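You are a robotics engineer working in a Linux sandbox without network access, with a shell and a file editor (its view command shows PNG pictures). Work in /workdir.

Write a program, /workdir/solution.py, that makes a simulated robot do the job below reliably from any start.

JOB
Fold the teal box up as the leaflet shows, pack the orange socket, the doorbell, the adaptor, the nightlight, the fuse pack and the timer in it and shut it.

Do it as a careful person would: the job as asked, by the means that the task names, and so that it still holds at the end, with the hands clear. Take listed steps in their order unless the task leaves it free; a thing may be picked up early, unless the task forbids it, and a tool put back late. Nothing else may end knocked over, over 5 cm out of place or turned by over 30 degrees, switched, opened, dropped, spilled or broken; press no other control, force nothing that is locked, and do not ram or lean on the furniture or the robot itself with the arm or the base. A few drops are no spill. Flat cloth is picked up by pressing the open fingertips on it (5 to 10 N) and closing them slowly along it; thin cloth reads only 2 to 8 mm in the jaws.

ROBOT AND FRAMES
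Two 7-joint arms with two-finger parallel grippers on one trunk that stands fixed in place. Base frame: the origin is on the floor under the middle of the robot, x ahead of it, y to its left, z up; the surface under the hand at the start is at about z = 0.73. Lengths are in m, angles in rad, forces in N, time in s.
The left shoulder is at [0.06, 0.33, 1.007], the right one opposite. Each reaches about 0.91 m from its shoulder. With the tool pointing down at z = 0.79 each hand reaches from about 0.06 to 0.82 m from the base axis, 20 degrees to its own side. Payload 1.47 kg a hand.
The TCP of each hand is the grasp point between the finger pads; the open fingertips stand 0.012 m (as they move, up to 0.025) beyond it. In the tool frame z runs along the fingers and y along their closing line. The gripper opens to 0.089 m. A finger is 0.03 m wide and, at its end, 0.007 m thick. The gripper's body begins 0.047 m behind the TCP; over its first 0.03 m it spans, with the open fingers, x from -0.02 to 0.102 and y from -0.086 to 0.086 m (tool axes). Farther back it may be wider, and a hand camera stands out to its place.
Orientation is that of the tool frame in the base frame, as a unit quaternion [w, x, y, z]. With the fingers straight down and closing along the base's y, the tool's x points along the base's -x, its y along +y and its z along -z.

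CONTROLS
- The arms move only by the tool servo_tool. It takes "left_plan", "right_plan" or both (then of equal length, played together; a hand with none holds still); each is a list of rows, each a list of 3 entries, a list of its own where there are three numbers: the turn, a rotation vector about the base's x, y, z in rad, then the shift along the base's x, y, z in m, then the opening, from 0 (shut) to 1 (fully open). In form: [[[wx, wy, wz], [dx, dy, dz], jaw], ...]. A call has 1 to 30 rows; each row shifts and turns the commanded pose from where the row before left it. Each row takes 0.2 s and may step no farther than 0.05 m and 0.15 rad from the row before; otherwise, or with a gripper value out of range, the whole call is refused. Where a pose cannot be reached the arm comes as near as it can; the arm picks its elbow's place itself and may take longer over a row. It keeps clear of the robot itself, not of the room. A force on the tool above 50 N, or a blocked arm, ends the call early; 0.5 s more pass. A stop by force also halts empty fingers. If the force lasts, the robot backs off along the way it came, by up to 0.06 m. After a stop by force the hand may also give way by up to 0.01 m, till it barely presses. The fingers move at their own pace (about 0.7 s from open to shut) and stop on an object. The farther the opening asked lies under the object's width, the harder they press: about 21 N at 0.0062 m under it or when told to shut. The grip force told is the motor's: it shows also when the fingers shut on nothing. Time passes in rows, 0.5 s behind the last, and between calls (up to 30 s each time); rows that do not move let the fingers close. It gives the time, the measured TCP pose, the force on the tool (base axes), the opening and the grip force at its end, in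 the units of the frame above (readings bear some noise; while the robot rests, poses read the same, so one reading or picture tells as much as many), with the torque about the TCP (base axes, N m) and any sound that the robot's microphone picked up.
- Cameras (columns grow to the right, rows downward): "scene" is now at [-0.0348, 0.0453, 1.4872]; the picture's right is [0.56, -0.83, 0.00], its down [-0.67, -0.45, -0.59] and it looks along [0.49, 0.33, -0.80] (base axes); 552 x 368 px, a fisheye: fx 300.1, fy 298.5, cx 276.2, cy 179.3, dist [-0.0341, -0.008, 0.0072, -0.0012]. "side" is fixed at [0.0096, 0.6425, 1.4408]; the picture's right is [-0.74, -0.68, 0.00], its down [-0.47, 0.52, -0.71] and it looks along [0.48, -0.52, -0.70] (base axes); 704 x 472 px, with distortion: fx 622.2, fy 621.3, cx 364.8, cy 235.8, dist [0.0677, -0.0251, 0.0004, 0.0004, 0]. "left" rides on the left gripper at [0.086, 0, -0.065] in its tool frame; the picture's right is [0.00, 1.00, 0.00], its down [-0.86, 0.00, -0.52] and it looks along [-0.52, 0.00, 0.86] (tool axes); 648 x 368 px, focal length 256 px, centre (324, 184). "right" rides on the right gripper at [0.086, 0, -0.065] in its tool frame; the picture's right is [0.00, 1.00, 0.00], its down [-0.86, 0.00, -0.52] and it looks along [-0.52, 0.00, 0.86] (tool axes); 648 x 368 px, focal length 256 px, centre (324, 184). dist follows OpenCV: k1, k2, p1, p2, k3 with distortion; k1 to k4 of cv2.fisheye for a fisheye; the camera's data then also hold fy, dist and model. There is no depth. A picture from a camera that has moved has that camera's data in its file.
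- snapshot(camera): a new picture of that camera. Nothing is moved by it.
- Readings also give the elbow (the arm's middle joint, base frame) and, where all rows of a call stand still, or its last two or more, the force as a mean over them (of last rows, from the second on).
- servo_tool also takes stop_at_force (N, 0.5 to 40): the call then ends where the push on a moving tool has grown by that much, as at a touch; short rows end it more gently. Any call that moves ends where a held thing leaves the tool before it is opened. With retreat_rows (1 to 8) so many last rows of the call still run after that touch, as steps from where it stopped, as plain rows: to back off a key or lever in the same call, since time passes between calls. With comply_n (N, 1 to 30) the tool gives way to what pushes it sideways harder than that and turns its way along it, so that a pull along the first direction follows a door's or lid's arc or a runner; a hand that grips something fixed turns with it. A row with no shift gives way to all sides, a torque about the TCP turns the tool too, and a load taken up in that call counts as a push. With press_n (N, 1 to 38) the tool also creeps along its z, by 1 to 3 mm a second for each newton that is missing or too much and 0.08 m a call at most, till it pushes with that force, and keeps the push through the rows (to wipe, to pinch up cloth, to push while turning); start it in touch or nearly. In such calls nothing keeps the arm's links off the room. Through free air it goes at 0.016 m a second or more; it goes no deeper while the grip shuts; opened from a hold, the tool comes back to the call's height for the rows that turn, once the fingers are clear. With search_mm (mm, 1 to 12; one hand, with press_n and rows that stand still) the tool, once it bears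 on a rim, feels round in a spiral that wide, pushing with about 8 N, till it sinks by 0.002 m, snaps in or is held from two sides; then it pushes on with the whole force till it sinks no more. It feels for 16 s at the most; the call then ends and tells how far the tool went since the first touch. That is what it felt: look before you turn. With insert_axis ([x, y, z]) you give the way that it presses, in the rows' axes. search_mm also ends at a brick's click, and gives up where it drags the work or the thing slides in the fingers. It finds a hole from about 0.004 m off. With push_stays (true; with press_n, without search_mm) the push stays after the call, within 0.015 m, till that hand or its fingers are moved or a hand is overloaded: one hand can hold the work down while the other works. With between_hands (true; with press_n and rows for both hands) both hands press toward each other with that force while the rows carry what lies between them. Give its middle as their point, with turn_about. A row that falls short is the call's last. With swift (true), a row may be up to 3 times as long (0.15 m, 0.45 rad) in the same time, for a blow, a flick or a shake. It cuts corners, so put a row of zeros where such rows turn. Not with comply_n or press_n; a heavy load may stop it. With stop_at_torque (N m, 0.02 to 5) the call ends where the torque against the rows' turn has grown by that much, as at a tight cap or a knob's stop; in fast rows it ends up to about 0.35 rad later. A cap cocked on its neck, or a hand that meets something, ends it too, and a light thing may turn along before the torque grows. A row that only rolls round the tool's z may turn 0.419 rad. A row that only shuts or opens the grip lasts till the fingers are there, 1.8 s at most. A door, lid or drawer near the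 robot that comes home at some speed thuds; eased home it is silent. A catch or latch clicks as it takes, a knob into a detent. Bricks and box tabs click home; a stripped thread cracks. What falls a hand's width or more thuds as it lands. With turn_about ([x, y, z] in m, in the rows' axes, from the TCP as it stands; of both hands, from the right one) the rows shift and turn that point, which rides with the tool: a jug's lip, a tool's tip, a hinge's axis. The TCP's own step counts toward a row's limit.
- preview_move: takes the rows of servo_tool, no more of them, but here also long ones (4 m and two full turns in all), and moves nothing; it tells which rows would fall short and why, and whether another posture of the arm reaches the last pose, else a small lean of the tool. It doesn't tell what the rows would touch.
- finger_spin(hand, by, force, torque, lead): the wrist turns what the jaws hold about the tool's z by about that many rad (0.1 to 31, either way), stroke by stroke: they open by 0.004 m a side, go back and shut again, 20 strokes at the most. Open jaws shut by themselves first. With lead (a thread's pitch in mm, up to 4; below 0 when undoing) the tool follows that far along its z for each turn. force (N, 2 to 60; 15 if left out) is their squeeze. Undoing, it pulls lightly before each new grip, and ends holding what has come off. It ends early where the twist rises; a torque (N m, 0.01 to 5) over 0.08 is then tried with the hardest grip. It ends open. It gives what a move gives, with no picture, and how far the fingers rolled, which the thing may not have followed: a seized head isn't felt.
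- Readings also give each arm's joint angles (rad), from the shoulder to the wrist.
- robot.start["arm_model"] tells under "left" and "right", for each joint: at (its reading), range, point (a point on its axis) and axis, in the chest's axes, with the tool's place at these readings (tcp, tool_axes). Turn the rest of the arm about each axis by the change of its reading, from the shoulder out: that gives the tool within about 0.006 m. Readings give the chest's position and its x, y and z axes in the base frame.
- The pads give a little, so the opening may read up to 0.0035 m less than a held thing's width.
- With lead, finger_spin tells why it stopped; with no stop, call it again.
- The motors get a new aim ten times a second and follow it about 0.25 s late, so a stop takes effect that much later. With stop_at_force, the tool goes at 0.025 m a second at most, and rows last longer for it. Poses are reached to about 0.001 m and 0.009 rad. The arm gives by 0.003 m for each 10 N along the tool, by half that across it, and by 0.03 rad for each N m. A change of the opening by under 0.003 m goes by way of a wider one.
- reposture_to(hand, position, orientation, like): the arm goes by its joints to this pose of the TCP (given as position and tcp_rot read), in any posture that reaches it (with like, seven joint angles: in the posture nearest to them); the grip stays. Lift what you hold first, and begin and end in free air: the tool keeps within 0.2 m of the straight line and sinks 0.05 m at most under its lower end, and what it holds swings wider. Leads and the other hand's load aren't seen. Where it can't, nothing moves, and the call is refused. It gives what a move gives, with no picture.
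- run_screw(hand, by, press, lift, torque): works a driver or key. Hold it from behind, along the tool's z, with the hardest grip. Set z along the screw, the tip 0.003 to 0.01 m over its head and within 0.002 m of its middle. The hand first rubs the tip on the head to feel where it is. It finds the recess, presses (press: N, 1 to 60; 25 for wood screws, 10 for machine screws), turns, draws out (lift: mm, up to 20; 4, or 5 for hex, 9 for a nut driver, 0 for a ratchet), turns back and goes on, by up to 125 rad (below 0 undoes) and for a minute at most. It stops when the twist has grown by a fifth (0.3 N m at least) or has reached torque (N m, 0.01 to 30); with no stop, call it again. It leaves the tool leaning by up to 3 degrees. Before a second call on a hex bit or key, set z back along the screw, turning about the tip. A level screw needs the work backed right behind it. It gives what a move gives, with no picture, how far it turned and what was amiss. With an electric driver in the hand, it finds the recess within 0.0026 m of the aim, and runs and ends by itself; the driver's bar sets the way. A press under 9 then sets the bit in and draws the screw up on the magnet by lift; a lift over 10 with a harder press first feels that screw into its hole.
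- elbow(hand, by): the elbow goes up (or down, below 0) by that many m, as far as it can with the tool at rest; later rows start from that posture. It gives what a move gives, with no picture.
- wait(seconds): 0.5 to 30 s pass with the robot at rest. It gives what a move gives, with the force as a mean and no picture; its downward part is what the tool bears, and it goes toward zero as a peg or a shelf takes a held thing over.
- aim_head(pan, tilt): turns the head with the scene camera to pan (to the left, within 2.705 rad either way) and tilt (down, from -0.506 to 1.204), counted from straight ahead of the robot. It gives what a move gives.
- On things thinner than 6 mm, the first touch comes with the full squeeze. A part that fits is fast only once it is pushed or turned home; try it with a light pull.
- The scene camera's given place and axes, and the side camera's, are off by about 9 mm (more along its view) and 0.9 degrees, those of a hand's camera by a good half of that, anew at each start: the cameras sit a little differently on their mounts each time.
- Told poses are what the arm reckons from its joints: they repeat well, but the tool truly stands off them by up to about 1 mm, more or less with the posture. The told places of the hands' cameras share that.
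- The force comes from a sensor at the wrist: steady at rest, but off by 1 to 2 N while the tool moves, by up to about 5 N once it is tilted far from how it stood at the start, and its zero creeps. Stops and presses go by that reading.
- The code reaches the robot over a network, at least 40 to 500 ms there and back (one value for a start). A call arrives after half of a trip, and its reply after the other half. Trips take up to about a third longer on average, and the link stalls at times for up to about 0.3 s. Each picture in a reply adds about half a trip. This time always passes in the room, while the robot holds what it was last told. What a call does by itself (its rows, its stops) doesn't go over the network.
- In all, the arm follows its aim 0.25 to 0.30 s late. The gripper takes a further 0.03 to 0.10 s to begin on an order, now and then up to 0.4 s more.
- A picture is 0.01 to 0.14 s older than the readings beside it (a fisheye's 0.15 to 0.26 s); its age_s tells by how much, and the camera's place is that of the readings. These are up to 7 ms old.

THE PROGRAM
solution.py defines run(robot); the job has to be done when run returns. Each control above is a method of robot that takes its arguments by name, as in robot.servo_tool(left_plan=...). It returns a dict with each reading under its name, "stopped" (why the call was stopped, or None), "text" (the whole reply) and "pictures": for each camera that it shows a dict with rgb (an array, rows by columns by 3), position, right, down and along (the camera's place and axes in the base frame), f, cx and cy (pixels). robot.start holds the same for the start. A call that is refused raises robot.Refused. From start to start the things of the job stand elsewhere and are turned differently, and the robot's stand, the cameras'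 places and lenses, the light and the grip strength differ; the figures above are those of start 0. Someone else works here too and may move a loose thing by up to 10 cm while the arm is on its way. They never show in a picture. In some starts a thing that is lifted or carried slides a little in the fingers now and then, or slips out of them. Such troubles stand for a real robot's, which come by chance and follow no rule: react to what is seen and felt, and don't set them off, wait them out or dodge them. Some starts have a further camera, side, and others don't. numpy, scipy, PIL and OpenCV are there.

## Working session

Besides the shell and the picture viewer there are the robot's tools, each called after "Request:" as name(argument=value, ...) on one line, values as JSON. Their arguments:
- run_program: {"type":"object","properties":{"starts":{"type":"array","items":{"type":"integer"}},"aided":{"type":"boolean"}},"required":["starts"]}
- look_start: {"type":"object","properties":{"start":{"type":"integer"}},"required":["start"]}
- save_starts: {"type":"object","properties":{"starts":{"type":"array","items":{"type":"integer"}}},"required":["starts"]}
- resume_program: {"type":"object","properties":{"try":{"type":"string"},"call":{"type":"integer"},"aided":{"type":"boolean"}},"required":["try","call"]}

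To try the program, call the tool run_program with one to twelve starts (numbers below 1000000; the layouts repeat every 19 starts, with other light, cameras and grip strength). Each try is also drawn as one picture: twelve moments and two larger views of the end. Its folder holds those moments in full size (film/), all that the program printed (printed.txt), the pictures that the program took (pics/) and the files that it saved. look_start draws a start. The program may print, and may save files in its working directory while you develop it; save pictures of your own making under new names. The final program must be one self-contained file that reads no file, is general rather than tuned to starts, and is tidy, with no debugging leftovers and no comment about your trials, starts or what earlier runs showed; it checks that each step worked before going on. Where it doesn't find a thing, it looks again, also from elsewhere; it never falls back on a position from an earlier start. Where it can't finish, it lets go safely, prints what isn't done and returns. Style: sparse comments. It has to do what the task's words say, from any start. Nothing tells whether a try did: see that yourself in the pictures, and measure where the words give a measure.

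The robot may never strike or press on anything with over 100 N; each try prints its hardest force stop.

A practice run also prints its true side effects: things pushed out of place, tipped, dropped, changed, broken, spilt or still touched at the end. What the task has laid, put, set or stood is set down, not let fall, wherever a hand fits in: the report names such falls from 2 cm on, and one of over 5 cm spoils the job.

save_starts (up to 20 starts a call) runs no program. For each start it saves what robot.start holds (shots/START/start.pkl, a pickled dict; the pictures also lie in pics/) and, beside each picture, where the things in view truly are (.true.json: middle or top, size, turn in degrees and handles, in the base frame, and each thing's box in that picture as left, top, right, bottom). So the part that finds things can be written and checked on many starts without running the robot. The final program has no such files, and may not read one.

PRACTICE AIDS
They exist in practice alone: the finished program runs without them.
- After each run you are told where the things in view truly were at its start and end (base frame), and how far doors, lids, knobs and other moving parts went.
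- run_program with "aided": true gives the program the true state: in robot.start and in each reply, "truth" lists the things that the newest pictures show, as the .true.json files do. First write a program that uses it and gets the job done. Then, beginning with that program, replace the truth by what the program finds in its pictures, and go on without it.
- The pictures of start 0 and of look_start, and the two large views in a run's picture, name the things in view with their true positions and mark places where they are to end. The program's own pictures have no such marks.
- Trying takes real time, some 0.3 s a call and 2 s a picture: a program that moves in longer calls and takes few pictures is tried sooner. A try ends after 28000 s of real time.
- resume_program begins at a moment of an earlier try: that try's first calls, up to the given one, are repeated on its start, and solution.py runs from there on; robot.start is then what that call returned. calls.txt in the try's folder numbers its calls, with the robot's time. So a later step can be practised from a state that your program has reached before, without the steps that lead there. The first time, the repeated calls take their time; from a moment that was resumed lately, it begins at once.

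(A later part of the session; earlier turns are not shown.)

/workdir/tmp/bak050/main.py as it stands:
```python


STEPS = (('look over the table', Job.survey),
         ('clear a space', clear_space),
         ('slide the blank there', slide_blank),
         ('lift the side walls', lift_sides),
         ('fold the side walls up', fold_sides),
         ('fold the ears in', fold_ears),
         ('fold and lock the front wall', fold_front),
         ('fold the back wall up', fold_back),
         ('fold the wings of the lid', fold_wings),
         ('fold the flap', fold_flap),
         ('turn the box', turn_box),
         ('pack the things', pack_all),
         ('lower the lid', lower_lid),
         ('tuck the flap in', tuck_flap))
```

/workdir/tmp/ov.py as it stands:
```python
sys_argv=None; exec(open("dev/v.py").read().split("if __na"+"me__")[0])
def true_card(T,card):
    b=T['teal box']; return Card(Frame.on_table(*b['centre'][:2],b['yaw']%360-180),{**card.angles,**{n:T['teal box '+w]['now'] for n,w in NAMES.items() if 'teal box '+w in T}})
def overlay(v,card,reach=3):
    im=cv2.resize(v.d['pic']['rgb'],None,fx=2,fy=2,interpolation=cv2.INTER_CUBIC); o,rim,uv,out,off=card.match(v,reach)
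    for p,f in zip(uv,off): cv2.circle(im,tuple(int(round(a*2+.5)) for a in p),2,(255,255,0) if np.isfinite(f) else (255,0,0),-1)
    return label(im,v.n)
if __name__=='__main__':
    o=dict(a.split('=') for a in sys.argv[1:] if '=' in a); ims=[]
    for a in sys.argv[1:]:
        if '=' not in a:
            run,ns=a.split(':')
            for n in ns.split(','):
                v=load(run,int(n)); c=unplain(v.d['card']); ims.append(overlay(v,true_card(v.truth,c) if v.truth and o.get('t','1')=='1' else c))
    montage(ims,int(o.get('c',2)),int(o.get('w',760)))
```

```bash
cd /workdir; cat dev/items.py dev/main.py dev/dbg.py
```

```text
Grip = namedtuple('Grip', 'az lean tilt spare')

# Where the middle of each body goes (u, v, yaw), how the jaws take it, and from how far it is pushed there.
SLOTS = {'nightlight': (41, -50, 0, 0, 27),
         'orange socket': (-36, -49.5, 0, 0, 27),
         'doorbell': (-5, 44.5, 0, 90, 0),
         'fuse pack': (-4, -0.5, 90, 0, 0),
         'adaptor': (-63, 4, 0, 0, 0),
         'timer': (59, 10, 180, 0, 0)}


def span_of(thing, grip):
    return thing.length if grip.az % 180 else thing.width


def hand_at(thing, frame, grip, spare=None):
    """The hand's pose on a thing: open by `spare` mm more than it needs, or else gripping."""
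    span = span_of(thing, grip)
    low = 16 * sin(abs(grip.lean)) + (span / 2 + 15) * sin(abs(grip.tilt))
    axes = turn(z=grip.az) @ aim(0, grip.lean, grip.tilt)
    return frame.pose((0, 0, max(9, 4 + low)), axes, span + (spare or 0), grip=spare is None)


def obstacles(job, but):
    things = [frame.point(THINGS[name].shell) for name, frame in job.places.items() if name != but]
    walls = [job.card.frames[name].point(panel.rim) for name, panel in PANELS.items()]
    points = np.vstack([job.table.leaflet, *things, *walls])
    return points[points[:, 2] > TABLE + 0.008]


def best_grip(job, name, to_pack):
    """The best grip on the thing where it lies, or None. To pack it, the hand has to stand upright."""
    thing, frame, points = THINGS[name], job.places[name], obstacles(job, name)
    tight = job.in_tray(frame.origin)
    if to_pack:
        grips = [Grip(SLOTS[name][3] + az, 0, 0, spare) for az in (0, 180) for spare in (12, 6)[:1 + tight]]
    else:
        grips = [Grip(az, lean, tilt, 12) for az in range(0, 360, 180 if thing.pins or thing.length > 70 else 90)
                 for lean in (0, -12, 12, -24, 24, -36) for tilt in (0, -10, 10)]
    ranked = []
    for grip in grips:
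        pose = hand_at(thing, frame, grip, grip.spare)
        room = clearance(pose, points)
        if room > (0 if tight else 2) and within_reach('left', pose) and within_reach('left', drawn_back(pose, 120)):
            cost = abs(grip.lean) + 4 * abs(grip.tilt) + abs(angles_of('left', pose)[0] + 20) / 20
            ranked.append((cost - 2 * min(room, 12) - 1.5 * grip.spare, grip))
    return min(ranked)[1] if ranked else None


def close_in(job, name, grip):
    """Brings the open hand over the thing, looking at it twice. Tells whether it still lies where it did."""
    thing = THINGS[name]
    for back in (120, 42):
        last = job.places[name]
        pose = drawn_back(hand_at(thing, last, grip, grip.spare), back)
        if not job.spot(name, job.views_from(left=job.way_to(pose, 150) if back > 42 else pose), close=True):
            job.look_below(name)
            return False
        now = job.places[name]
        if not thing.pins and cos(now.yaw - last.yaw) < 0:
            now = job.places[name] = now.sub((0, 0, 0), turn(z=180))
        if np.linalg.norm(now.origin - last.origin) > 0.012 or cos(now.yaw - last.yaw) < cos(12):
            return False
    return True


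def take(job, name, to_pack):
    """Picks the thing up and gives the grip, or None if there is no such grip on it where it now lies."""
    thing = THINGS[name]
    for attempt in range(6):
        grip = best_grip(job, name, to_pack)
        if grip is None:
            return None
        if close_in(job, name, grip):
            pose, span = hand_at(thing, job.places[name], grip, grip.spare), span_of(thing, grip)
            job.move(left=drawn_back(pose, 25), step=15, rest=0)
            if not job.move(left=pose, stop_at_force=5):
                job.move(left=hand_at(thing, job.places[name], grip), rest=3)
                if job.grasps('left', span - 5.5, span + 3.5):
                    return grip
                job.jaws(left=pose.gap)
            job.move(left=drawn_back(pose, 45), step=15)
    if not job.in_tray(job.places[name].origin):
        raise Failed(f'the {name} could not be picked up')


def set_down(job, name, grip, frame):
    """Lowers the held thing till it touches and lets go, unless it has met something well above its place."""
    thing = THINGS[name]
    pose = hand_at(thing, frame, grip)
    job.move(left=raised(pose, 28), step=15, rest=0)
    job.move(left=raised(pose, -4), stop_at_force=4)
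    if job.at['left'].p[2] > pose.p[2] + 0.013:
        return False
    job.jaws(left=span_of(thing, grip) + 4)
    job.move(left=drawn_back(job.at['left'], 28), step=15, rest=0)
    job.places[name] = frame
    return True


def in_the_way(job, points):
    """Whether any of the points lies where the blank is, or where it will slide and be folded."""
    corners = [job.box.point([(u, v, 0) for u in (-150, 150) for v in (-330, 205)]),
               folding_place(job.table).point([(u, v, 0) for u in (-330, 330) for v in (-400, 225)])]
    zone = cv2.convexHull(np.vstack(corners)[:, :2].astype(np.float32))
    return any(cv2.pointPolygonTest(zone, tuple(p[:2]), False) > 0 for p in points)


def free_spot(job, name, grip):
    """A place out of the way of the folding, with room around it for the fingers."""
    thing, points, start = THINGS[name], obstacles(job, name), job.places[name].origin
    points = points[points[:, 1] > 0.1]
    room = cv2.distanceTransform(job.table.bare, cv2.DIST_L2, 3) * 0.005
    x, y = PLAN[..., 0], PLAN[..., 1]
    usable = (y > 0.27) & (y < 0.46) & (x > max(0.3, job.table.edge + 0.05)) & (x < 0.72) & (room > 0.02)
    upright = Grip(SLOTS[name][3] + grip.az // 180 * 180, 0, 0, 12)
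    ranked = [(-99, None)]
    for point in PLAN[::3, ::3][usable[::3, ::3]]:
        for az in (0, -45, -90, 45):
            frame = Frame(point, turn(z=az - grip.az))
            poses, shell = [hand_at(thing, frame, g, 12) for g in (grip, upright)], frame.point(thing.shell[::3])
            if not (within_reach('left', poses[0]) and np.linalg.norm(wrist_of('left', poses[1])) > 0.25):
                continue
            if in_the_way(job, shell - (0, 0.012, 0)):
                continue
            apart = np.linalg.norm(shell[:, None] - points[::2], axis=2).min() * 1000
            worth = min(apart - 8, 30, *(clearance(pose, points) + 10 for pose in poses))
            ranked.append((worth - 40 * np.linalg.norm(point - start) - 300 * max(0, point[1] - 0.42), frame))
    worth, frame = likeliest(ranked)
    if worth < -5:
        raise Failed(f'there is no room to put the {name} aside')
    return frame


def put_aside(job, name):
    thing, grip = THINGS[name], take(job, name, False)
    if grip is None:
        return
    grip = grip._replace(tilt=0)
    for attempt in range(3):
        goal = free_spot(job, name, grip)
        job.travel(left=[job.lifted('left', 70), raised(hand_at(thing, goal, grip), 35)])
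        if set_down(job, name, grip, goal):
            return job.look_below(name)
        job.table.bare[np.linalg.norm(PLAN - goal.origin, axis=2) < 0.04] = 0
    raise Failed(f'the {name} could not be put aside')


def handle(job, action, name):
    try:
        action(job, name)
    except Slipped:
        job.look_below(name)


def misplaced(job):
    """The things that lie in the way, or can't be packed from where they lie."""
    return [name for name, frame in job.places.items()
            if best_grip(job, name, True) is None or in_the_way(job, frame.point(THINGS[name].shell))]


def clear_space(job):
    for attempt in range(16):
        ready = [name for name in misplaced(job) if best_grip(job, name, False)]
        if not ready:
            return
        handle(job, put_aside, max(ready, key=lambda name: job.places[name].origin[1]))


def space_cleared(job):
    return not misplaced(job)


def choose_slot(job, name, grip):
    """The thing's slot in the box's frame and its push: its own if free, else the best other, at need on top."""
    def room(frame):
        pose = hand_at(thing, frame, grip, 4)
        return min(thing.beside(frame, lying).min(), clearance(pose, around)) if within_reach('left', pose) else -99

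    def room_on_top(frame):
        feet = frame.point([(x * thing.length, y * thing.width, 0) for x in (-0.25, 0.25) for y in (-0.25, 0.25)])
        borne = np.any([THINGS[other].beside(job.places[other], feet) < 0 for other in job.packed], 0).all()
        above = lying[lying[:, 2] > frame.origin[2] + 0.002]
        pose = hand_at(thing, frame, grip, 4)
        return min(thing.beside(frame, above).min(initial=9), clearance(pose, around)) if borne else -99
    thing, (u, v, yaw, _, push) = THINGS[name], SLOTS[name]
    if not job.packed:
        return (u, v, CARD), yaw, push
    around = obstacles(job, name)
    around = around[np.linalg.norm(around - job.box.origin, axis=1) < 0.25]
    lying = np.vstack([job.places[other].point(np.vstack([THINGS[other].top, THINGS[other].shell])) for other in job.packed])
    own = job.box.sub((u, v, CARD), turn(z=yaw))
    if min(room(own.sub((0, push, 0))), thing.beside(own, lying).min()) > -1.5:
        return (u, v, CARD), yaw, push
    ranked = [(-99, None)]
    for z, front, judge, cost in ((CARD, 60, room, 0), (UPPER_LAYER, 35, room_on_top, 4)):
        for turned in range(0, 360, 90):
            low, high = np.sort(thing.shell @ turn(z=turned).T, 0)[[0, -1]]
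            for x in np.arange(-81 - low[0], 81.5 - high[0], 3):
                for y in np.arange(-63 - low[1], front - high[1], 3):
                    space = judge(job.box.sub((x, y, z), turn(z=turned)))
                    ranked += [(min(space, 4) - cost - np.hypot(x - u, y - v) / 20, ((x, y, z), turned, 0))] * (space > 1)
    if len(ranked) == 1:
        raise Failed(f'there is no room in the box for the {name}')
    return likeliest(ranked)[1]


def push_home(job, name, slot, by):
    thing, axes = THINGS[name], job.at['left'].axes

    def finger(off, z):
        return slot.pose((thing.pins / 4, thing.width / 2 + 12 + off, z), slot.axes.T @ axes)
    job.move(left=[finger(by + 7, 37)] * 2 + [finger(by + 7, 9)], step=15)
    job.move(left=finger(0, 9), step=5)
    job.move(left=[finger(5, 11), finger(5, 35)], step=15, rest=0)


def pack(job, name):
    """Notes the thing as packed if it is then seen in its slot, or lies in the tray and can't be gripped there."""
    thing, grip = THINGS[name], take(job, name, True)
    if grip is None:
        return job.packed.append(name) if job.in_tray(job.places[name].origin) else put_aside(job, name)
    place, yaw, push = choose_slot(job, name, grip)
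    above = hand_at(thing, job.box.sub(place, turn(z=yaw)).sub((0, push, 68 - place[2])), grip)
    job.travel(left=job.way_to(above, 70))
    job.measure({})
    slot, box = job.box.sub(place, turn(z=yaw)), job.box
    if not set_down(job, name, grip, slot.sub((0, push, 0))):
        job.put_back('left')
        return job.look_below(name)
    if push:
        push_home(job, name, slot, push)
    views = job.views_from(left=job.lifted('left', 150)._replace(gap=FULL_GAP))
    job.measure({}, views=views + [job.view('right')])
    slot = job.places[name] = slot.carried(box, job.box)
    if not job.spot(name, views, close=True):
        job.search(name)
    if thing.beside(slot, job.places[name].point(thing.shell)).max() < 6:
        job.places[name] = slot
        job.packed.append(name)


def pack_all(job):
    job.travel(right=job.box.pose((-270, 20, 200), aim(180), FULL_GAP))
    for name in SLOTS:
        for attempt in range(7):
            if name in job.packed:
                break
            handle(job, pack, name)
            if attempt > 2 and name not in job.packed and job.in_tray(job.places[name].origin):
                job.packed.append(name)
        if name not in job.packed:
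            raise Failed(f'the {name} could not be packed')


STEPS = (('look over the table', Job.survey, Job.surveyed),
         ('clear a space', clear_space, space_cleared),
         ('slide the blank there', slide_blank, blank_placed),
         ('lift the side walls', lift_sides, partial(sides_stand, usual=18, least=11)),
         ('fold the side walls up', fold_sides, partial(sides_stand, usual=81, least=68)),
         *((f'fold the {end} ear on the {side} side in', partial(fold_ear, su=su, sv=sv), partial(ear_in, su=su, sv=sv))
           for end, sv in (('front', 1), ('back', -1)) for side, su in (('far', 1), ('near', -1))),
         ('fold and lock the front wall', fold_front, front_locked),
         ('fold the back wall up', fold_back, back_up),
         ('fold the wings of the lid', fold_wings, wings_in),
         ('fold the flap', fold_flap, flap_in),
         ('turn the box', turn_box, box_turned),
         ('pack the things', pack_all, all_packed),
         ('lower the lid', lower_lid, partial(lid_beyond, least=135)),
         ('tuck the flap in', tuck_flap, partial(lid_beyond, least=174)))


def carry_out(job, name, act, check):
    for attempt in range(4):
        try:
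            act(job)
        except Failed as trouble:
            print(f'Trouble while trying to {name}: {trouble}')
            job.let_go()
        if check(job):
            return
    raise Failed(f'four attempts to {name} have failed')


def run(robot):
    job = Job(robot)
    for done, step in enumerate(STEPS):
        try:
            carry_out(job, *step)
        except Failed as trouble:
            job.let_go()
            print(f'Stopped: {trouble}. Not done: ' + ', '.join(name for name, *_ in STEPS[done:]))
            return
    print('The box is folded, packed and shut.')


# ---- development aids
import time, pickle, base64, zlib, sys, traceback
np.set_printoptions(precision=1, suppress=True, linewidth=250)
def log(*a):
    with open('log.txt','a') as f: print(*a,file=f)
NAMES={'front':'front wall','top':'wall top','inner':'inner wall','back':'back wall','lid':'lid','flap':'lid flap'}
for su,w in ((1,'left'),(-1,'right')):
    NAMES['side',su]=w+' side'; NAMES['wing',su]=w+' lid wing'; NAMES['ear',su,1]=w+' front ear'; NAMES['ear',su,-1]=w+' back ear'
LID=['back','lid','flap']+WINGS
def short(n): return ''.join(w[0] for w in NAMES[n].split())
class Spy:
    def __init__(s,robot,calls): s.r,s.calls,s.start,s.Refused,s.truth,s.shots=robot,calls,robot.start,robot.Refused,{},[]
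    def __getattr__(s,k):
        def call(**kw):
            s.calls+=1; r=getattr(s.r,k)(**kw)
            if k!='snapshot':
                with open('trace.pkl','ab') as f: pickle.dump((s.calls,k,kw,{a:b for a,b in r.items() if a not in ('pictures','truth')}),f)
            s.seen={t['name']:t for t in r.get('truth',[])}; s.truth.update(s.seen); return r
        return call
def plain(x):
    if isinstance(x,Frame): return ('F',x.origin,x.axes)
    if isinstance(x,Card): return ('C',plain(x.box),x.angles)
    if isinstance(x,Table): return ('T',vars(x))
    if isinstance(x,Pose): return ('P',*x)
    if isinstance(x,dict): return {k:plain(v) for k,v in x.items()}
    return x
def unplain(x):
    if isinstance(x,dict): return {k:unplain(v) for k,v in x.items()}
    if isinstance(x,tuple) and x and isinstance(x[0],str):
        if x[0]=='F': return Frame(*x[1:])
        if x[0]=='C': return Card(unplain(x[1]),x[2])
        if x[0]=='P': return Pose(*x[1:])
        if x[0]=='T': t=Table.__new__(Table); vars(t).update(x[1]); return t
    return x
def true_item(t,th):
    return Frame((*t['centre'][:2],TABLE),turn(z=t['yaw']-90*(t['size'][1]>t['size'][0]))).sub((-th.pins/2,0,0))
class Dbg(Job):
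    def __init__(s,robot):
        super().__init__(Spy(robot,0)); s.step=0
        s.aided='truth' in robot.start
        if STATE:
            d=unplain(pickle.loads(zlib.decompress(base64.b64decode(STATE)))); s.robot.calls=d.pop('calls'); d.pop('start',0); vars(s).update(d); s.step=globals().get('STEP',s.step)
    def save(s):
        d={k:v for k,v in vars(s).items() if k not in ('robot','state','aided')}; d['calls']=s.robot.calls; d['start']={k:v for k,v in s.robot.start.items() if 'joint' in k}
        pickle.dump(plain(d),open(f'state{s.step}.pkl','wb'))
    def move(s,**k):
        hands=[h for h in HANDS if h in k]; f=sys._getframe(1)
        while f.f_code.co_name in ('both','travel','jaws','views_from','look','measured_from'): f=f.f_back
        try: return super().move(**k)
        finally: s.rep(f'{f.f_code.co_name}:{f.f_lineno}',hands)
    def rep(s,tag,hands=HANDS):
        st=s.state; t=f"[{s.robot.calls} {st['time_s']:.0f}] {tag}"; F=s.box if s.card else Frame.on_table(0,0,0)
        for h in hands:
            p=F.local(st[h+'_position'])
            t+=f" |{h[0]} {p} e{p-F.local(s.at[h].p)} F{s.force(h)@F.axes} g{s.gap(h):.1f} J{np.degrees(st[h+'_joint angles']).round().astype(int)}"
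        for l in st['text'].split('\n'):
            if 'out of reach' in l or not l.startswith(('left','right','time','chest','head','truth')): t+=' || '+('touch' if 'as much as was asked' in l else l[:170])
        log(t)
    def view(s,hand):
        pic=s.call('snapshot',camera=hand)['pictures'][hand]
        v=View(hand,pic,s.mounts[hand]); v.n=s.robot.calls
        pickle.dump(dict(hand=hand,pic={**pic,'rgb':cv2.imencode('.png',pic['rgb'])[1]},mount=s.mounts[hand],truth=s.robot.truth,card=plain(s.card),at=plain(s.at),places=plain(s.places)),open(f'v{v.n:04d}.pkl','wb'))
        return v
    def true_card(s):
        T=s.robot.truth; b=T['teal box']
        return Card(Frame.on_table(*b['centre'][:2],(b['yaw'])%360-180),{**s.card.angles,**{n:T['teal box '+w]['now'] for n,w in NAMES.items() if 'teal box '+w in s.fresh}})
    def refresh(s,cams):
        s.fresh={}
        for c in cams:
            try: s.robot.snapshot(camera=c); s.fresh.update(s.robot.seen)
            except s.robot.Refused: pass
    def peek(s,tag,*hands):
        if not PEEK: return
        s.fresh={}
        for h in hands or HANDS: s.view(h); s.fresh.update(s.robot.seen)
        if s.aided:
            c=s.true_card(); log('   peek',tag,s.box.local(c.box.origin)[:2],round(c.box.yaw-s.box.yaw,1),' '.join(f'{short(n)}={c.angles[n]:.0f}' for n in NAMES if 'teal box '+NAMES[n] in s.fresh and abs(c.angles[n])>.5))
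    def tell(s,tag,cams=('left','right','scene')):
        if not s.aided: return
        s.refresh(cams); T=s.fresh; t=''
        for n,w in (('teal box lid','lid'),('teal box lid flap','flap'),('teal box front wall','front'),('teal box','base'),('teal box inside','in')):
            if n in T: t+=f' {w}{s.box.local(T[n]["centre"]) if "centre" in T[n] else ""}'
        log('   tell',tag,t,' '.join(f'{short(n)}={T["teal box "+NAMES[n]]["now"]:.0f}' for n in LID+SIDES+EARS[2:] if 'teal box '+NAMES[n] in T))
    def measure(s,scans,loose=(),states=(),views=None):
        s.fresh={}
        if not views:
            views=[]
            for h in HANDS: views.append(s.view(h)); s.fresh.update(s.robot.seen)
        else: s.fresh=dict(s.robot.seen)
        before=s.card; t0=time.process_time()
        pickle.dump(dict(card=plain(s.card),scans=scans,loose=loose,states=states,views=[v.n for v in views]),open(f'm{s.robot.calls:04d}.pkl','wb'))
        try: super().measure(scans,loose,states,views)
        except Failed:
            log('   LOST')
            if not (s.aided and TRUST): raise
        t=f'   fit {s.robot.calls} {s.box.origin[:2]*1000} {s.box.yaw:.1f} sup{s.card.support(views)} {time.process_time()-t0:.0f}s '.replace('np.int64','')
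        if s.aided:
            c=s.true_card()
            log(t,'err',c.box.local(s.box.origin)[:2],round(s.box.yaw-c.box.yaw,1),' '.join(f'{short(n)}={s.card.angles[n]:.0f}/{c.angles[n]:.0f}' for n in NAMES if (n in scans or 'teal box '+NAMES[n] in s.fresh) and (n in scans or abs(c.angles[n]-s.card.angles[n])>3.5)))
            if TRUST: s.card=Card(s.box if np.linalg.norm(c.box.local(s.box.origin))<2 and abs(s.box.yaw-c.box.yaw)<1 else c.box,c.angles)
        else: log(t,' '.join(f'{short(n)}={s.card.angles[n]:.0f}' for n in NAMES if abs(s.card.angles[n])>.5))
        return s.card.angles
    def spot(s,name,views,close=False,least=.83):
        old=s.places.get(name); ok=super().spot(name,views,close,least); t=f'   spot {name} {ok} '
        if ok and old and np.linalg.norm(old.origin-s.places[name].origin)>.008: t+=f'MOVED {1000*np.linalg.norm(old.origin-s.places[name].origin):.0f} '
        if ok:
            f=s.places[name]; t+=f'{f.origin[:2]*1000} {f.yaw:.0f}'+(f' tray{s.box.local(f.origin)}' if s.in_tray(f.origin) else '')
            if name in s.robot.truth:
                g=true_item(s.robot.truth[name],THINGS[name]); per=360 if THINGS[name].pins else 180
                t+=f' err {g.local(f.origin)[:2]} {(f.yaw-g.yaw+per/2)%per-per/2:.0f}'
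        log(t); return ok
def print(*a,p=print,**k):
    p(*a,**k)
    if not k: log('   PRINT',*a)
def run(robot):
    job=Dbg(robot)
    try:
        for k in range(job.step,min(UNTIL,len(STEPS))):
            job.step=k; job.save(); name,act,check=STEPS[k]; log(f'== {k} {name} call {job.robot.calls} t {job.state["time_s"]:.0f}')
            def checked(job):
                ok=check(job)
                if not ok: log('   NOT DONE')
                return ok
            carry_out(job,name,act,checked)
            if k==0: log('   table',round(job.table.edge,3),job.table.line*1000,job.table.leaflet[0]*1000,job.mounts,job.box.origin*1000,job.box.yaw)
        job.step=k+1; job.save(); log('== END',job.robot.calls,job.state['time_s'])
    except Exception as e:
        log('== FAILED',repr(e) if isinstance(e,Failed) else traceback.format_exc()); job.refresh(('side','scene','left','right')); job.let_go()
```

```bash
cd /workdir; cat dev/fold.py
```

```text
HAND = {1: 'left', -1: 'right'}
SIDES, WINGS = [('side', 1), ('side', -1)], [('wing', 1), ('wing', -1)]
EARS = [('ear', su, sv) for sv in (1, -1) for su in (1, -1)]


def facing(s, outward=0, lean=30):
    """Axes of the hand on side s, leaning away from the other hand, with its camera toward it."""
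    return aim(-90 * s, outward * s, lean * s)


def look_down(job, scans, *states):
    return job.look({hand: job.box.pose((0, 125 * s, 105), facing(s, lean=38), FULL_GAP) for s, hand in HAND.items()},
                    scans, SIDES + EARS, states)


def slide_blank(job):
    """Holds the blank between fingers at both its ends and slides it."""
    def stop(box, s, out, z=None):
        v = (176.5 if s > 0 else 301.6) + 16 + out
        return box.pose((0, s * v, levels[s] if z is None else z), facing(s, lean=0), 36)
    box, goal, levels = job.box, folding_place(job.table), {}
    job.travel(**{hand: [job.lifted(hand, 150), stop(box, s, -35, 130), stop(box, s, -35, 15)] for s, hand in HAND.items()})
    for s, hand in HAND.items():
        job.move(**{hand: stop(box, s, -35, -6)}, stop_at_force=3)
        levels[s] = box.local(job.at[hand].p)[2] - tip_depth(36) - 2.6
    job.both(lambda s: [stop(box, s, -35, 12), stop(box, s, 7, 12), stop(box, s, 7), stop(box, s, -2)], step=12)
    count = int(max(np.linalg.norm(goal.origin - box.origin) / 0.01, abs(goal.yaw - box.yaw) / 2)) + 2
    way = [Frame(box.origin + k * (goal.origin - box.origin), turn(z=box.yaw + k * (goal.yaw - box.yaw)))
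           for k in np.linspace(0, 1, count)]
    job.both(lambda s: [stop(frame, s, -2) for frame in way] + [stop(goal, s, 7), stop(goal, s, 7, 20)], step=20)
    job.card = Card(goal)


def stands_at(job, goal):
    return np.linalg.norm(job.box.origin - goal.origin) < 0.014 and abs(job.box.yaw - goal.yaw) < 5


def blank_placed(job):
    look_down(job, {})
    return stands_at(job, folding_place(job.table))


def lift_sides(job):
    """Squeezes the blank between two pads, which then rise with the edges of the side walls."""
    def pad(s, u, z):
        return box.pose((u * s, 0, z), facing(s, 8, 35), 44.4, at=(-15, -22.2, -1.5))

    def height(s):
        return (job.measured(HAND[s]).p[2] - pad(s, 0, 0).p[2]) * 1000

    def squeeze():
        return (job.force('left') - job.force('right')) @ box.axes[:, 0] / 2
    box = job.box
    job.travel(**{hand: [pad(s, 147, 70), pad(s, 147, 12)] for s, hand in HAND.items()})
    for s, hand in HAND.items():
        job.move(**{hand: pad(s, 147, -8)}, stop_at_force=3)
    floor = {s: height(s) + 0.3 for s in HAND}
    job.both(lambda s: pad(s, 147, floor[s]))
    zero, u, sag, last = squeeze(), 140, {1: 0, -1: 0}, 0
    for force, z in ((0, 0), (6, 0), (10, 0), (14, 5), (19, 7), (21, 9), (20, 14), (17, 20), (13, 26), (9, 33)):
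        if force:
            u -= (force - squeeze() + zero) / 1.5 + np.sqrt(48.5 ** 2 - last ** 2) - np.sqrt(48.5 ** 2 - z ** 2)
        job.both(lambda s: pad(s, max(u, 112), floor[s] + z + sag[s]), step=10, rest=0)
        last = z
        for s in HAND if force else ():
            sag[s] += 0.9 * (floor[s] + z - height(s))
    job.both(lambda s: pad(s, 147, floor[s] + 20), step=10)


def fold_sides(job):
    def pad(s, angle, out=0, up=0):
        if angle <= 90:
            u, z = 89.9 + 48.5 * cos(angle) + 1.5 * sin(angle), 48.5 * sin(angle) - 8.5
        else:
            u, z = 91.5 + 38 * cos(angle) + 1.5 * sin(angle), 1.5 + 38 * sin(angle) - 1.5 * cos(angle)
        axes = facing(s, np.interp(angle, [0, 90, 160], [14, 10, 20]))
        return box.pose(((u + out) * s, 0, max(z, 5) + up), axes, 32, at=(-15, -16, -1.5))
    box = job.box
    job.travel(**{hand: [pad(s, 18, 10, 75), pad(s, 18, 10, 20)] for s, hand in HAND.items()})
    job.both(lambda s: [pad(s, 18, 9)] + [pad(s, angle) for angle in np.linspace(18, 140, 22)], rest=2)
    job.wait(30)
    job.both(lambda s: [pad(s, angle) for angle in range(140, 65, -8)] + [pad(s, 68, 5, 70)])


def sides_stand(job, usual, least):
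    """At the near side wall the right wrist stands nearly straight and may have flipped, so it is swung back."""
    job.move(left=job.lifted('left', 130), right=job.lifted('right', 130))
    job.swing('right', job.box.pose((0, -150, 130), facing(-1, lean=38)), (15, 0, 0, 145, 60, 42, -123))
    angles = look_down(job, dict.fromkeys(SIDES, range(0, usual + 30, 5)), dict.fromkeys(SIDES, usual))
    return min(angles[name] for name in SIDES) > least


def fold_ear(job, su, sv):
    """One hand holds the side wall while the other sweeps its ear inward, beyond square."""
    def holder(u, v, z, gap=40, **how):
        return box.pose((u * su, -v * sv, z), facing(-sv), gap, **how)

    def finger(u, v, z=28.7):
        return box.swung((u * su, v * sv, 48), turn(y=lean)).pose((u * su, v * sv, z), facing(sv))

    def sweep(angle):
        return finger(91.5 - 36 * sin(angle) + 1.5 * cos(angle) + 9 * np.tanh(4 * cos(angle)),
                      71 + 36 * cos(angle) + 1.5 * sin(angle) + 13 * np.tanh(2.5 * sin(angle)))
    box, folding, holding = job.box, HAND[sv], HAND[-sv]
    most = (150 if sv > 0 else 160) + 5 * (job.card.angles['ear', su, sv] > 45)
    lean = np.clip(200 * (0.29 - box.point((126 * su, 0, 0))[0]), 0, 12)
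    job.travel(**{holding: holder(93, 40, 100), folding: finger(126, 105, 100)})
    job.move(**{holding: [holder(93, 30, 50), holder(91.5, 30, 25)], folding: [finger(126, 105, 50), finger(126, 105)]},
             step=20)
    job.move(**{holding: holder(91.5, 30, 25, 3, grip=True)}, rest=3)
    job.move(**{folding: [sweep(angle) for angle in np.linspace(0, most, 20)]}, rest=2)
    if sv < 0:
        job.wait(15)
    job.move(**{folding: [sweep(angle) for angle in range(most, 60, -12)] + [finger(60, 115, 100)]})
    job.move(**{holding: [holder(91.5, 30, 25)] * 4 + [holder(91.5, 40, 100)]})


def ear_in(job, su, sv):
    """A front ear has to stay a little short of square, a back ear a little beyond."""
    name, (usual, least) = ('ear', su, sv), (77, 62) if sv > 0 else (96, 89)
    return look_down(job, {name: range(0, 121, 5)}, {name: usual})[name] > least


def side_grip(box, u, v, z, gap=3, **how):
    return box.pose((u, v, z), aim(-90, 0, -22), gap, **how)


def inner_tip(box, v, z, gap, lean=0, **how):
    """The left hand with the tip of the finger on the tray's side at this place."""
    return box.pose((0, v, z), aim(0, 0, lean), gap, at=(0, gap / 2, 0), **how)


def roll_front(job):
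    """Raises the front wall from below, rolls it over the ears and pinches the inner wall against it."""
    def knuckle(v, z, lean=30):
        return box.pose((0, v, z), aim(0, 0, lean), at=(0, 13, -13.3))

    def behind(angle):
        lean, share = np.interp(angle, [45, 100], [30, 10]), np.interp(angle, [45, 70], [0, 1])
        edge = knuckle(74.5 + 97 * cos(angle), 1.5 + 97 * sin(angle), lean)
        face = box.pose((0, 74.5 + 80 * cos(angle) + 1.5 * sin(angle), 1.5 + 80 * sin(angle) - 1.5 * cos(angle)),
                        aim(0, 0, lean), at=(0, 7, 0.7))
        return edge._replace(p=edge.p + share * (face.p - edge.p))
    box, job.clicks = job.box, 0
    holder, tip = partial(side_grip, box), partial(inner_tip, box)
    job.travel(right=[box.pose((60, -130, 130), aim(-90), 40), holder(93, -32, 120, 40)],
               left=[box.pose((0, 190, 130), aim(0)), knuckle(190, 80)])
    job.move(right=[holder(93, -22, 50, 40), holder(91.5, -22, 25, 40)], left=knuckle(190, 21), step=20)
    job.move(right=holder(91.5, -22, 25, grip=True), rest=3)
    job.grasps('right', 1.2, 6)
    job.move(right=holder(88.5, -22, 60, grip=True), step=15)
    job.move(left=behind(12), step=8)
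    job.move(left=[behind(angle) for angle in range(16, 45, 4)], right=holder(91.5, -22, 25, grip=True), step=8)
    job.held.clear()
    job.move(left=[behind(angle) for angle in range(50, 101, 5)])
    job.move(left=[tip(58, 78, 0, 8), tip(50, 72, 0, 6), tip(44, 65, 0, 3), tip(40, 58, 0), tip(39, 56, 0, -3)])
    job.move(left=[tip(39, 56, gap, -3) for gap in range(8, 57, 8)], rest=2)
    job.move(left=[tip(39, 51, 56), tip(39, 45, 56)])
    job.move(left=[tip(39, 43, 45), tip(40, 38, 41), tip(42, 32, 38)])
    job.move(left=[tip(45, 26, 35), tip(47, 20, 32), tip(48, 13, 32), tip(49, 7, 32)])
    job.move(left=[tip(52, 7.5, 26), tip(55, 8, 21, grip=True)], rest=4)
    for k in range(1, 5):
        job.move(left=tip(55 + 2 * k, 8 + k, 21 - 2 * k, grip=True), rest=3)
    if not 6 < job.gap('left') < 12:
        raise Failed('the inner wall does not close against the front wall')


def fold_front(job):
    """Light strokes down the double wall push its tabs into their slots, where they click."""
    def astride(z, gap):
        return inner_tip(job.box, 65.3, z, 9)._replace(gap=gap)
    if job.card.angles['top'] > 45 and job.card.angles['front'] > 80:
        take_front(job)
    else:
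        roll_front(job)
    for squeeze in (7.5, 7, 6):
        if job.clicks < 2:
            job.move(left=[astride(12, 18)] * 3 + [astride(22, 18), astride(22, 13), astride(22, squeeze)], step=8, rest=4)
            job.move(left=astride(8, squeeze), step=2, rest=3)
            job.jaws(left=18)
    job.jaws(left=40, right=40, rest=3)
    job.move(left=job.shifted('left', (0, 0, 60)), right=job.lifted('right', 145))


def front_locked(job):
    locked = {'front': 89.5, 'top': 82, 'inner': 97, **dict.fromkeys(SIDES + EARS[:2], 89)}
    poses = {hand: job.box.pose((0, v, 130), aim(90 * SIDE[hand]), FULL_GAP) for hand, v in zip(HANDS, (100, -130))}
    angles = job.look(poses, {'front': range(0, 96, 5)}, SIDES + EARS[2:], (locked, {'front': 45, 'top': 60, 'inner': 50}))
    return angles['front'] > 85 and angles['top'] > 70 and job.clicks > 0


def look_at_lid(job, scans, state, v=-170):
    return job.look({'left': job.box.pose((0, 80, 160), aim(90, 0, 20), FULL_GAP),
                     'right': job.box.pose((50, v, 250), aim(0), FULL_GAP)}, scans, states=(state,))


def tipped(box, angle):
    return box.swung((0, 76, 0), turn(x=-angle))


def front_grip(box, gap=9, up=0, lean=0):
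    """The left hand astride the front wall; it grips unless a gap is given."""
    return box.pose((lean * (1.3 + up / 52), 71.5, 16 + abs(lean) / 4 + up), aim(0, lean), gap, grip=gap == 9)


def take_front(job, lean=0):
    box = job.box
    job.travel(left=[job.lifted('left', 130), front_grip(box, 40, 100, lean), front_grip(box, 40, 45, lean)])
    job.move(left=[front_grip(box, gap, 0, lean) for gap in (40, 20, 9)], step=20, rest=3)
    if not job.grasps('left', 6, 13):
        raise Failed('the front wall was missed')


def leave_front(job, lean=0):
    job.move(left=[front_grip(job.box, 36, 0, lean)] * 4 + [front_grip(job.box, 36, 50, lean)], step=20, rest=0)


def fold_back(job):
    """Tips the tray till a finger fits under the flap, and with it swings the lid and the back wall up."""
    def knuckle(v, z):
        return box.pose((0, v, z), aim(0, 0, -45), at=(0, -13, -13.3))

    def behind(angle):
        along, across = np.array([0, -cos(angle), sin(angle)]), np.array([0, -sin(angle), -cos(angle)])
        hinge = (0, -74, 1.5) + 1.5 * across
        edge = knuckle(*(hinge + 212 * along)[1:])
        face = box.pose(hinge + np.interp(angle, [60, 90], [195, 165]) * along, aim(0, 0, -45), at=(0, -7, 0.7))
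        return edge._replace(p=edge.p + np.interp(angle, [45, 70], [0, 1]) * (face.p - edge.p))
    box = job.box
    job.travel(right=[box.pose((0, -250, 150), aim(0)), knuckle(-325, 80)])
    job.move(right=knuckle(-325, 28), step=20)
    take_front(job)
    job.move(left=[front_grip(tipped(box, angle)) for angle in (2, 4, 6, 8)])
    job.move(right=behind(7), step=12)
    job.move(left=[front_grip(tipped(box, angle)) for angle in (6, 4, 2, 0)], right=[behind(a) for a in range(10, 41, 5)])
    job.move(right=[behind(angle) for angle in range(45, 106, 5)])
    job.wait(30)
    job.move(right=[behind(angle) for angle in range(100, 39, -10)])
    job.move(right=[knuckle(-290, 130), knuckle(-330, 200)])
    leave_front(job)


def back_up(job):
    return look_at_lid(job, {'back': range(0, 71, 4), 'lid': range(-4, 41, 4)}, {'back': 44, 'lid': 7})['back'] > 30


def lid_frame(box, back, lid):
    """Origin in the lid's hinge, x along it, y out of the lid's inner face, z toward the flap."""
    return box.sub((0, -74 - 49 * cos(back), 1.5 + 49 * sin(back)), turn(x=90 - lid))


def flap_frame(lid, angle):
    return lid.sub((0, 0, 138), turn(x=-angle))


def wing_frame(lid, su, angle):
    return lid.swung((87 * su, 0, 0), turn(z=su * angle))


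def fold_wings(job):
    """Tips the tray till the lid stands upright, and rolls each wing inward in the jaws."""
    def held(angle, gap=3, out=0, behind=0):
        return wing_frame(lid, su, angle).pose((su * (112 + out), -behind, 96 + out / 3), aim(90 - 90 * su, 20 * su),
                                               gap, grip=gap == 3)
    box, angles = job.box, job.card.angles
    job.travel(right=box.pose((0, -330, 250), aim(0)))
    take_front(job)
    job.move(left=[front_grip(tipped(box, angle)) for angle in range(5, 41, 5)])
    for su in (su for su in (1, -1) if angles['wing', su] < 35):
        x = min(0.40 - 0.04 * su, job.table.foot(np.array([-0.15, 0.1])).min() - (0.24 if su > 0 else 0.13))
        shown = tipped(Frame((x, -0.05, TABLE + 0.02), np.eye(3)), 40)
        lid, start = lid_frame(shown, angles['back'] + 2, angles['back'] + angles['lid'] + 2), angles['wing', su]
        job.move(left=front_grip(shown), step=15)
        job.travel(right=[held(0, 60, 0, 130), held(0, 60, 45, 80), held(start, 60, 45)])
        job.move(right=held(start, 60), step=25)
        job.move(right=[held(start, gap) for gap in (45, 30, 15, 3)], rest=3)
        job.move(right=[held(angle) for angle in np.linspace(start, 108, 17)], rest=2)
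        job.move(right=[held(angle) for angle in np.linspace(108, 55, 9)])
        job.move(right=[held(55, 20)] * 3 + [held(55, 20, 45), held(0, 20, 45), held(0, 20, 45, 80), held(0, 20, 0, 130)])
    job.travel(right=box.pose((0, -310, 230), aim(0)))
    job.move(left=[front_grip(tipped(box, angle)) for angle in range(40, -1, -5)], step=15)
    leave_front(job)


def wings_in(job):
    angles = look_at_lid(job, dict.fromkeys(WINGS, range(0, 91, 6)), dict.fromkeys(WINGS, 55))
    return min(angles[name] for name in WINGS) > 35


def fold_flap(job):
    def held(angle, gap=3, out=10):
        share = angle / 115
        lid = lid_frame(box, back - 11 * share, back + job.card.angles['lid'] - 5 * share)
        return flap_frame(lid, angle).pose((0, 0, out), aim(0), gap, grip=gap == 3)
    box, back, start = job.box, job.card.angles['back'], job.card.angles['flap']
    take_front(job, -30)
    job.travel(right=[box.pose((0, -330, 250), aim(0), 60), held(start, 60, 70)])
    job.move(right=held(start, 60), step=20)
    job.move(right=[held(start, gap) for gap in (45, 30, 15, 3)], rest=3)
    job.move(right=[held(angle) for angle in np.linspace(start, 115, 20)], rest=5)
    job.move(right=[held(angle) for angle in np.linspace(115, 60, 10)])
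    job.move(right=[held(60, 40)] * 4 + [held(60, 40, 70), box.pose((0, -200, 260), aim(0), 40)], step=20)
    leave_front(job, -30)


def flap_in(job):
    return look_at_lid(job, {'flap': range(0, 91, 6)}, {'flap': 60}, -260)['flap'] > 40


def turn_box(job):
    """Carries the box by its front wall to where that wall faces the robot."""
    box, goal = job.box, packing_place(job.table)
    job.travel(right=over(0.35, -0.44, 270, -90))
    take_front(job, -30)
    way = [Frame(box.origin + k * (goal.origin - box.origin) + (0, 0, 0.004), turn(z=box.yaw + k * (goal.yaw - box.yaw)))
           for k in np.linspace(0, 1, 16)]
    job.move(left=[front_grip(frame, lean=-30) for frame in way + [goal]], step=15)
    job.settle(Card(goal, job.card.angles))
    leave_front(job, -30)


def look_across(job, scans, loose=(), states=()):
    return job.look({hand: job.box.pose((170 * s, 0, 180), aim(90 - 90 * s), FULL_GAP) for s, hand in HAND.items()},
                    scans, loose, states)


def box_turned(job):
    look_across(job, {})
    return stands_at(job, packing_place(job.table))


def all_packed(job):
    look_across(job, {})
    return len(job.packed) == len(THINGS)


def lower_lid(job):
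    """Each hand pushes a wing beyond square and, with the lid's edge in its fork, leads it into the tray."""
    def fork(su, lid_angle, wing=99, off=0, up=0):
        lid = lid_frame(box, min(89, back + (lid_angle - first) * 0.8), lid_angle)
        axes = aim(90 - su * np.interp(lid_angle, [51, 110], [125, 120]), 18 * su,
                   np.interp(lid_angle, [51, 110, 160], [-23, 0, 8]))
        gap = np.interp(lid_angle, [51, 65, 80, 125, 145, 162], [39, 32, 30, 31, 38, 40])
        gap += np.interp(lid_angle - first, [0, 14], [12, 0]) + off / 2
        p = wing_frame(lid, su, wing).point((su * (87 + np.interp(lid_angle, [145, 162], [24, 14])), -1.5, 100))
        return box.pose(box.local(p) + (su * off, 0, up), axes, gap, at=(-16, -su * gap / 2, 0))
    if job.box.origin[0] < packing_place(job.table).origin[0] - 0.03:
        turn_box(job)
        look_across(job, {})
    box, back = job.box, job.card.angles['back']
    first = back + job.card.angles['lid']
    job.travel(**{hand: [fork(s, first, 55, 40, 110), fork(s, first, 55, 40)] for s, hand in HAND.items()})
    job.both(lambda s: [fork(s, first, wing) for wing in np.linspace(55, 99, 8)], step=8, rest=2)
    job.both(lambda s: [fork(s, angle) for angle in np.linspace(first, 126, 21)[1:]], rest=2)
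    if job.both(lambda s: [fork(s, angle) for angle in range(129, 163, 3)], stop_at_force=8):
        job.both(lambda s: [fork(s, angle) for angle in range(130, 79, -5)] + [fork(s, 80, 55), fork(s, 80, 55, 40)], step=15)
        raise Failed('a wing does not go into the tray')
    job.wait(20)
    job.both(lambda s: [fork(s, 162, off=6, up=up) for up in (0, 8, 16)] + [fork(s, 162, off=30, up=70)], step=8)


def lid_beyond(job, least):
    """Whether the lid has come round by more than that from lying flat; at 180 degrees it is shut."""
    states = [{'back': back, 'lid': lid, 'flap': flap, **dict.fromkeys(WINGS, wing)}
              for back, lid, flap, wing in ((45, 20, 61, 56), (90, 63, 61, 88), (88, 91, 88, 88))]
    angles = look_across(job, {'lid': range(0, 96, 5)}, ['back'], states)
    return angles['back'] + angles['lid'] > least


def tuck_flap(job):
    """The right hand holds the lid ajar and backs the box, the left bends the flap in and presses the lid down."""
    def brace(ajar, off=0):
        top, foot = box.local(lid_frame(box, 90, 180 - ajar).point((0, -1.5, 68))), np.array([0, -76.5 - off, 28])
        d = top - foot
        return box.pose((top + foot) / 2, aim(180, 0, -np.degrees(np.arctan2(d[2], d[1]))), min(np.linalg.norm(d), FULL_GAP))

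    def tuck(ajar, angle, off=0):
        flap = flap_frame(lid_frame(box, 90, 180 - ajar), angle)
        axes = aim(90, 20, np.interp(angle, [60, 100], [35, 18]))
        return box.pose(box.local(flap.point((0, -1.5 - off, 19))), axes, at=(-16, 0, 0))

    def top(z, u=0):
        return box.pose((u, 48, z), aim(90))
    if job.card.angles['back'] + job.card.angles['lid'] < 135:
        lower_lid(job)
        if not lid_beyond(job, 135):
            raise Failed('the lid does not stay down')
    box = job.box
    above = brace(30, 6)
    job.travel(left=box.pose((40, 110, 190), aim(90, 20, 30)),
               right=[above._replace(p=above.p + (0, -0.05, 0.13)), raised(above, 50)])
    job.swing('left', job.at['left'], (112, -50, -57, 160, -73, 54, -57))
    job.move(right=[above, brace(27, 3), brace(24), brace(22)], step=8)
    job.move(left=[tuck(22, 60, 25)] + [tuck(22, angle) for angle in range(60, 113, 4)], step=15, rest=3)
    job.move(left=[tuck(ajar, 112) for ajar in range(20, 12, -2)], right=[brace(ajar) for ajar in range(20, 12, -2)], rest=2)
    away = tuck(14, 112)._replace(p=tuck(14, 112).p + box.axes @ (0, 0.025, 0.008))
    job.move(left=[tuck(14, 100), tuck(14, 88), away], step=4)
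    job.move(left=[raised(away, 50), top(100), top(84)])
    job.move(left=top(52), step=4, rest=3)
    job.wait(30)
    job.move(left=[top(57), top(120), top(140, 130)], step=12,
             right=[job.shifted('right', box.axes @ by) for by in ((0, -12, 12), (0, -30, 100), (-130, -30, 120))])
```

```bash
cd /workdir; cat tmp/emu.py; cat tmp/t11.py; grep -n "peek" dev/{core,see,things,table,work,items,fold,main}.py; ls runs/050_start57 | head -30; ls runs/050_start57/state*
```

```text
"""Dry run of the real motion code on a kinematic emulator."""
import sys,pickle,json,glob,os
os.chdir('/workdir'); sys.path.insert(0,'tmp'); from ik import Arm,M
STATE=''; exec(''.join(open(f'dev/{n}.py').read() for n in 'core see things table work items fold main dbg'.split()))
exec(os.environ.get('X',''))
CHEST=np.array([0,0,1.007])
def segd(a,b,c,d):
    t=np.linspace(0,1,9)[:,None]; return np.linalg.norm((a+t*(b-a))[:,None]-(c+t*(d-c)),axis=2).min()
class Fake:
    def __init__(s,start):
        s.arm={h:Arm(h) for h in HANDS}; s.q={h:np.array(start[h+'_joint angles']) for h in HANDS}; s.gap={h:.0888 for h in HANDS}
        s.cmd={h:s.arm[h].fk(s.q[h])[:2] for h in HANDS}; s.rec=[]; s.elbows=s.calls=s.nrows=0; s.start={**s.state(),'arm_model':M}; s.tag=''; s.dev=0
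    def state(s,text=''):
        d=dict(text=text,stopped=None,time_s=0)
        for h in HANDS:
            p,Rm=s.cmd[h]; d.update({h+'_position':p+CHEST,h+'_tcp_rot':np.roll(Rotation.from_matrix(Rm).as_quat(),1),h+'_finger_gap':s.gap[h],h+'_joint angles':s.q[h],h+'_ft_force':np.zeros(3)})
        return d
    def note(s,hands):
        P={}
        for h in HANDS:
            p,Rm,J,pts=s.arm[h].fk(s.q[h]); P[h]=np.vstack([pts[[3,4,6]],p-.12*Rm[:,2]])+CHEST
        aa=min(segd(*P['left'][i:i+2],*P['right'][k:k+2]) for i in range(3) for k in range(3))
        for h in hands: s.rec.append((s.tag,h,np.degrees(s.q[h]),Pose(s.cmd[h][0]+CHEST,s.cmd[h][1],s.gap[h]*1000),np.linalg.norm(s.arm[h].fk(s.q[h])[0]-s.cmd[h][0])*1000,aa*1000,P[h]))
    def servo_tool(s,**k):
        plans={h:k[h+'_plan'] for h in HANDS if h+'_plan' in k}; s.calls+=1
        for i in range(len(next(iter(plans.values())))):
            s.nrows+=1
            for h,rows in plans.items():
                w,d,g=rows[i]; assert np.linalg.norm(w)<.15 and np.linalg.norm(d)<.05,(s.tag,w,d)
                s.cmd[h]=s.cmd[h][0]+d,Rotation.from_rotvec(w).as_matrix()@s.cmd[h][1]; s.gap[h]=g*.0888
                s.q[h]=s.arm[h].go(s.q[h],*s.cmd[h],n=3)
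            s.note(plans)
        if 'stop_at_force' in k:
            for h in plans: s.cmd[h]=s.cmd[h][0]+(0,0,.0),s.cmd[h][1]
        return s.state()
    def elbow(s,hand,by):
        a=s.arm[hand]; s.elbows+=1
        for i in range(80):
            p,Rm,J,P=a.fk(s.q[hand]); n=np.linalg.svd(J)[2][-1]*.04
            z=[a.fk(s.q[hand]+sg*n)[3][3,2] for sg in (1,-1)]
            if max(z)<=P[3,2]: break
            s.q[hand]=a.go(s.q[hand]+n*(1 if z[0]>z[1] else -1),*s.cmd[hand],n=1)
        s.note([hand]); return s.state()
    class Refused(Exception): pass
    def reposture_to(s,hand,position,orientation,like):
        a=s.arm[hand]; p=np.array(position)-CHEST; Rt=Rotation.from_quat(np.roll(orientation,-1)).as_matrix(); like=np.array(like); s.tag='swing'
        def err(x):
            p1,R1,_,_=a.fk(x); return np.r_[1000*(p1-p),200*(R1-Rt).ravel(),.3*(x-like)]
        q=least_squares(err,like).x; q0=s.q[hand]; p0=s.cmd[hand][0]; way=[]
        for k in np.linspace(0,1,9):
            s.q[hand]=q0+k*(q-q0); s.cmd[hand]=a.fk(s.q[hand])[:2]; s.note([hand]); way.append(s.cmd[hand][0]-p0-k*(p-p0))
        s.cmd[hand]=p,Rt; way=np.array(way)*1000
        if os.environ.get('V'): print('swing',hand,np.degrees(q0).round(),np.degrees(q).round(),way.min(0).round(),way.max(0).round())
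        return s.state()
    def wait(s,seconds): return s.state()
class Dry(Job):
    def move(s,**k):
        f=sys._getframe(1)
        while f.f_code.co_name in ('both','travel','jaws','views_from','look'): f=f.f_back
        s.robot.tag=f'{f.f_code.co_name}:{f.f_lineno}'; return super().move(**k)
    def gap(s,h): return 9 if hasattr(s,'mounts') else 88.8
    def force(s,h): return s.box.axes[:,0]*SIDE[h]*s.fake
    def peek(s,*a): pass
    def measure(s,*a): return s.card.angles
    def view(s,h): return None
    def spot(s,*a,**k): return True
def holds(*a): return True
def setup(n):
    st=unplain(pickle.load(open(f'tmp/states/{n}.pkl','rb'))); j=Dry(Fake(st['start'])); j.fake=0
    return j,st
def report(rec,table,limit=22):
    out=[]; w={}
    for tag,h,q,p,err,aa,P in rec:
        lim=np.degrees(Arm_lim); m=np.minimum(q-lim[:,0],lim[:,1]-q); m[3]+=10
        for key,val,bad in (('short',-err,-1),(f'J{m.argmin()+1}',m.min(),12),('j3',-abs(q[2]),-100),('j6',q[5],-5),('aa',aa,105),('lf',clearance(p,table.leaflet),-8),('ey',abs(P[0][1])*1000,150)):
            if val<bad and val<w.get((key,h),(1e9,))[0]: w[key,h]=(val,tag)
    return ' '.join(f'{k}{h[0]}={abs(v[0]) if k in ("short","j3","j5") else v[0]:.0f}@{v[1]}' for (k,h),v in w.items())
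Arm_lim=Arm('left').lim
def one(n):
    j,st=setup(n); out=f'{n:2}'; Card.searched=lambda s,*a:st['card']; Card.fitted=lambda s,*a,**k:s; Card.support=lambda s,*a:(999,999)
    globals()['Table']=lambda *a:st['table']; j.places=st['places']
    for k,(name,step) in enumerate(STEPS):
        j.robot.rec=[]
        if k==3: j.force=lambda h,c=[0]: (c.__setitem__(0,c[0]+1),j.box.axes[:,0]*SIDE[h]*(0 if c[0]<=2 else 14))[1]
        try: step(j)
        except Failed as e: out+=f' [{k} {e}]'
        if os.environ.get('V')=='2' and k in eval(os.environ['K']):
            last={}
            for tag,h,q,*_ in j.robot.rec: last[tag,h]=q
            for (tag,h),q in last.items(): print(k,tag,h,q.round().astype(int))
        r=report(j.robot.rec,j.table)
        if r: out+=f' [{k} {r}]'
    return out+f' e{j.robot.elbows} c{j.robot.calls} r{j.robot.nrows} dev{j.robot.dev:.0f}'
if __name__=='__main__':
    from multiprocessing import Pool
    ns=list(map(int,sys.argv[1:])) or sorted(int(os.path.basename(f)[:-4]) for f in glob.glob('tmp/states/*.pkl'))
    with Pool(2,maxtasksperchild=1) as p:
        for l in p.imap(one,ns): print(l,flush=True)
exec(open("tmp/ov.py").read().split("\nif __name")[0])
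run=sys.argv[1]; ims=[]
for n in sys.argv[2].split(','):
    m=pickle.load(open(glob.glob(f'runs/{run}*/m{int(n):04d}.pkl')[0],'rb')); views=[load(run,k) for k in m['views']]
    j=Job.__new__(Job); j.card=unplain(m['card'])
    loose=m.get('loose', SIDES+EARS if m['views'][0]<110 else LID)
    try: j.measure(m['scans'],loose,views)
    except Failed as e: print(e)
    print({short(k):round(float(a)) for k,a in j.card.angles.items() if a}, j.card.support(views))
    ims+=[overlay(v,j.card,2) for v in views]
montage(ims,2,int(sys.argv[3]) if len(sys.argv)>3 else 800)
calls.txt
film
film.png
log.txt
m0084.pkl
m0104.pkl
m0114.pkl
m0123.pkl
m0133.pkl
m0143.pkl
m0153.pkl
m0184.pkl
m0204.pkl
m0240.pkl
m0259.pkl
m0272.pkl
m0288.pkl
m0298.pkl
m0316.pkl
m0326.pkl
m0340.pkl
m0347.pkl
m0363.pkl
m0370.pkl
m0385.pkl
m0392.pkl
m0404.pkl
m0411.pkl
m0427.pkl
m0450.pkl
runs/050_start57/state0.pkl
runs/050_start57/state1.pkl
runs/050_start57/state10.pkl
runs/050_start57/state11.pkl
runs/050_start57/state12.pkl
runs/050_start57/state13.pkl
runs/050_start57/state14.pkl
runs/050_start57/state2.pkl
runs/050_start57/state3.pkl
runs/050_start57/state4.pkl
runs/050_start57/state5.pkl
runs/050_start57/state6.pkl
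runs/050_start57/state7.pkl
runs/050_start57/state8.pkl
runs/050_start57/state9.pkl
```

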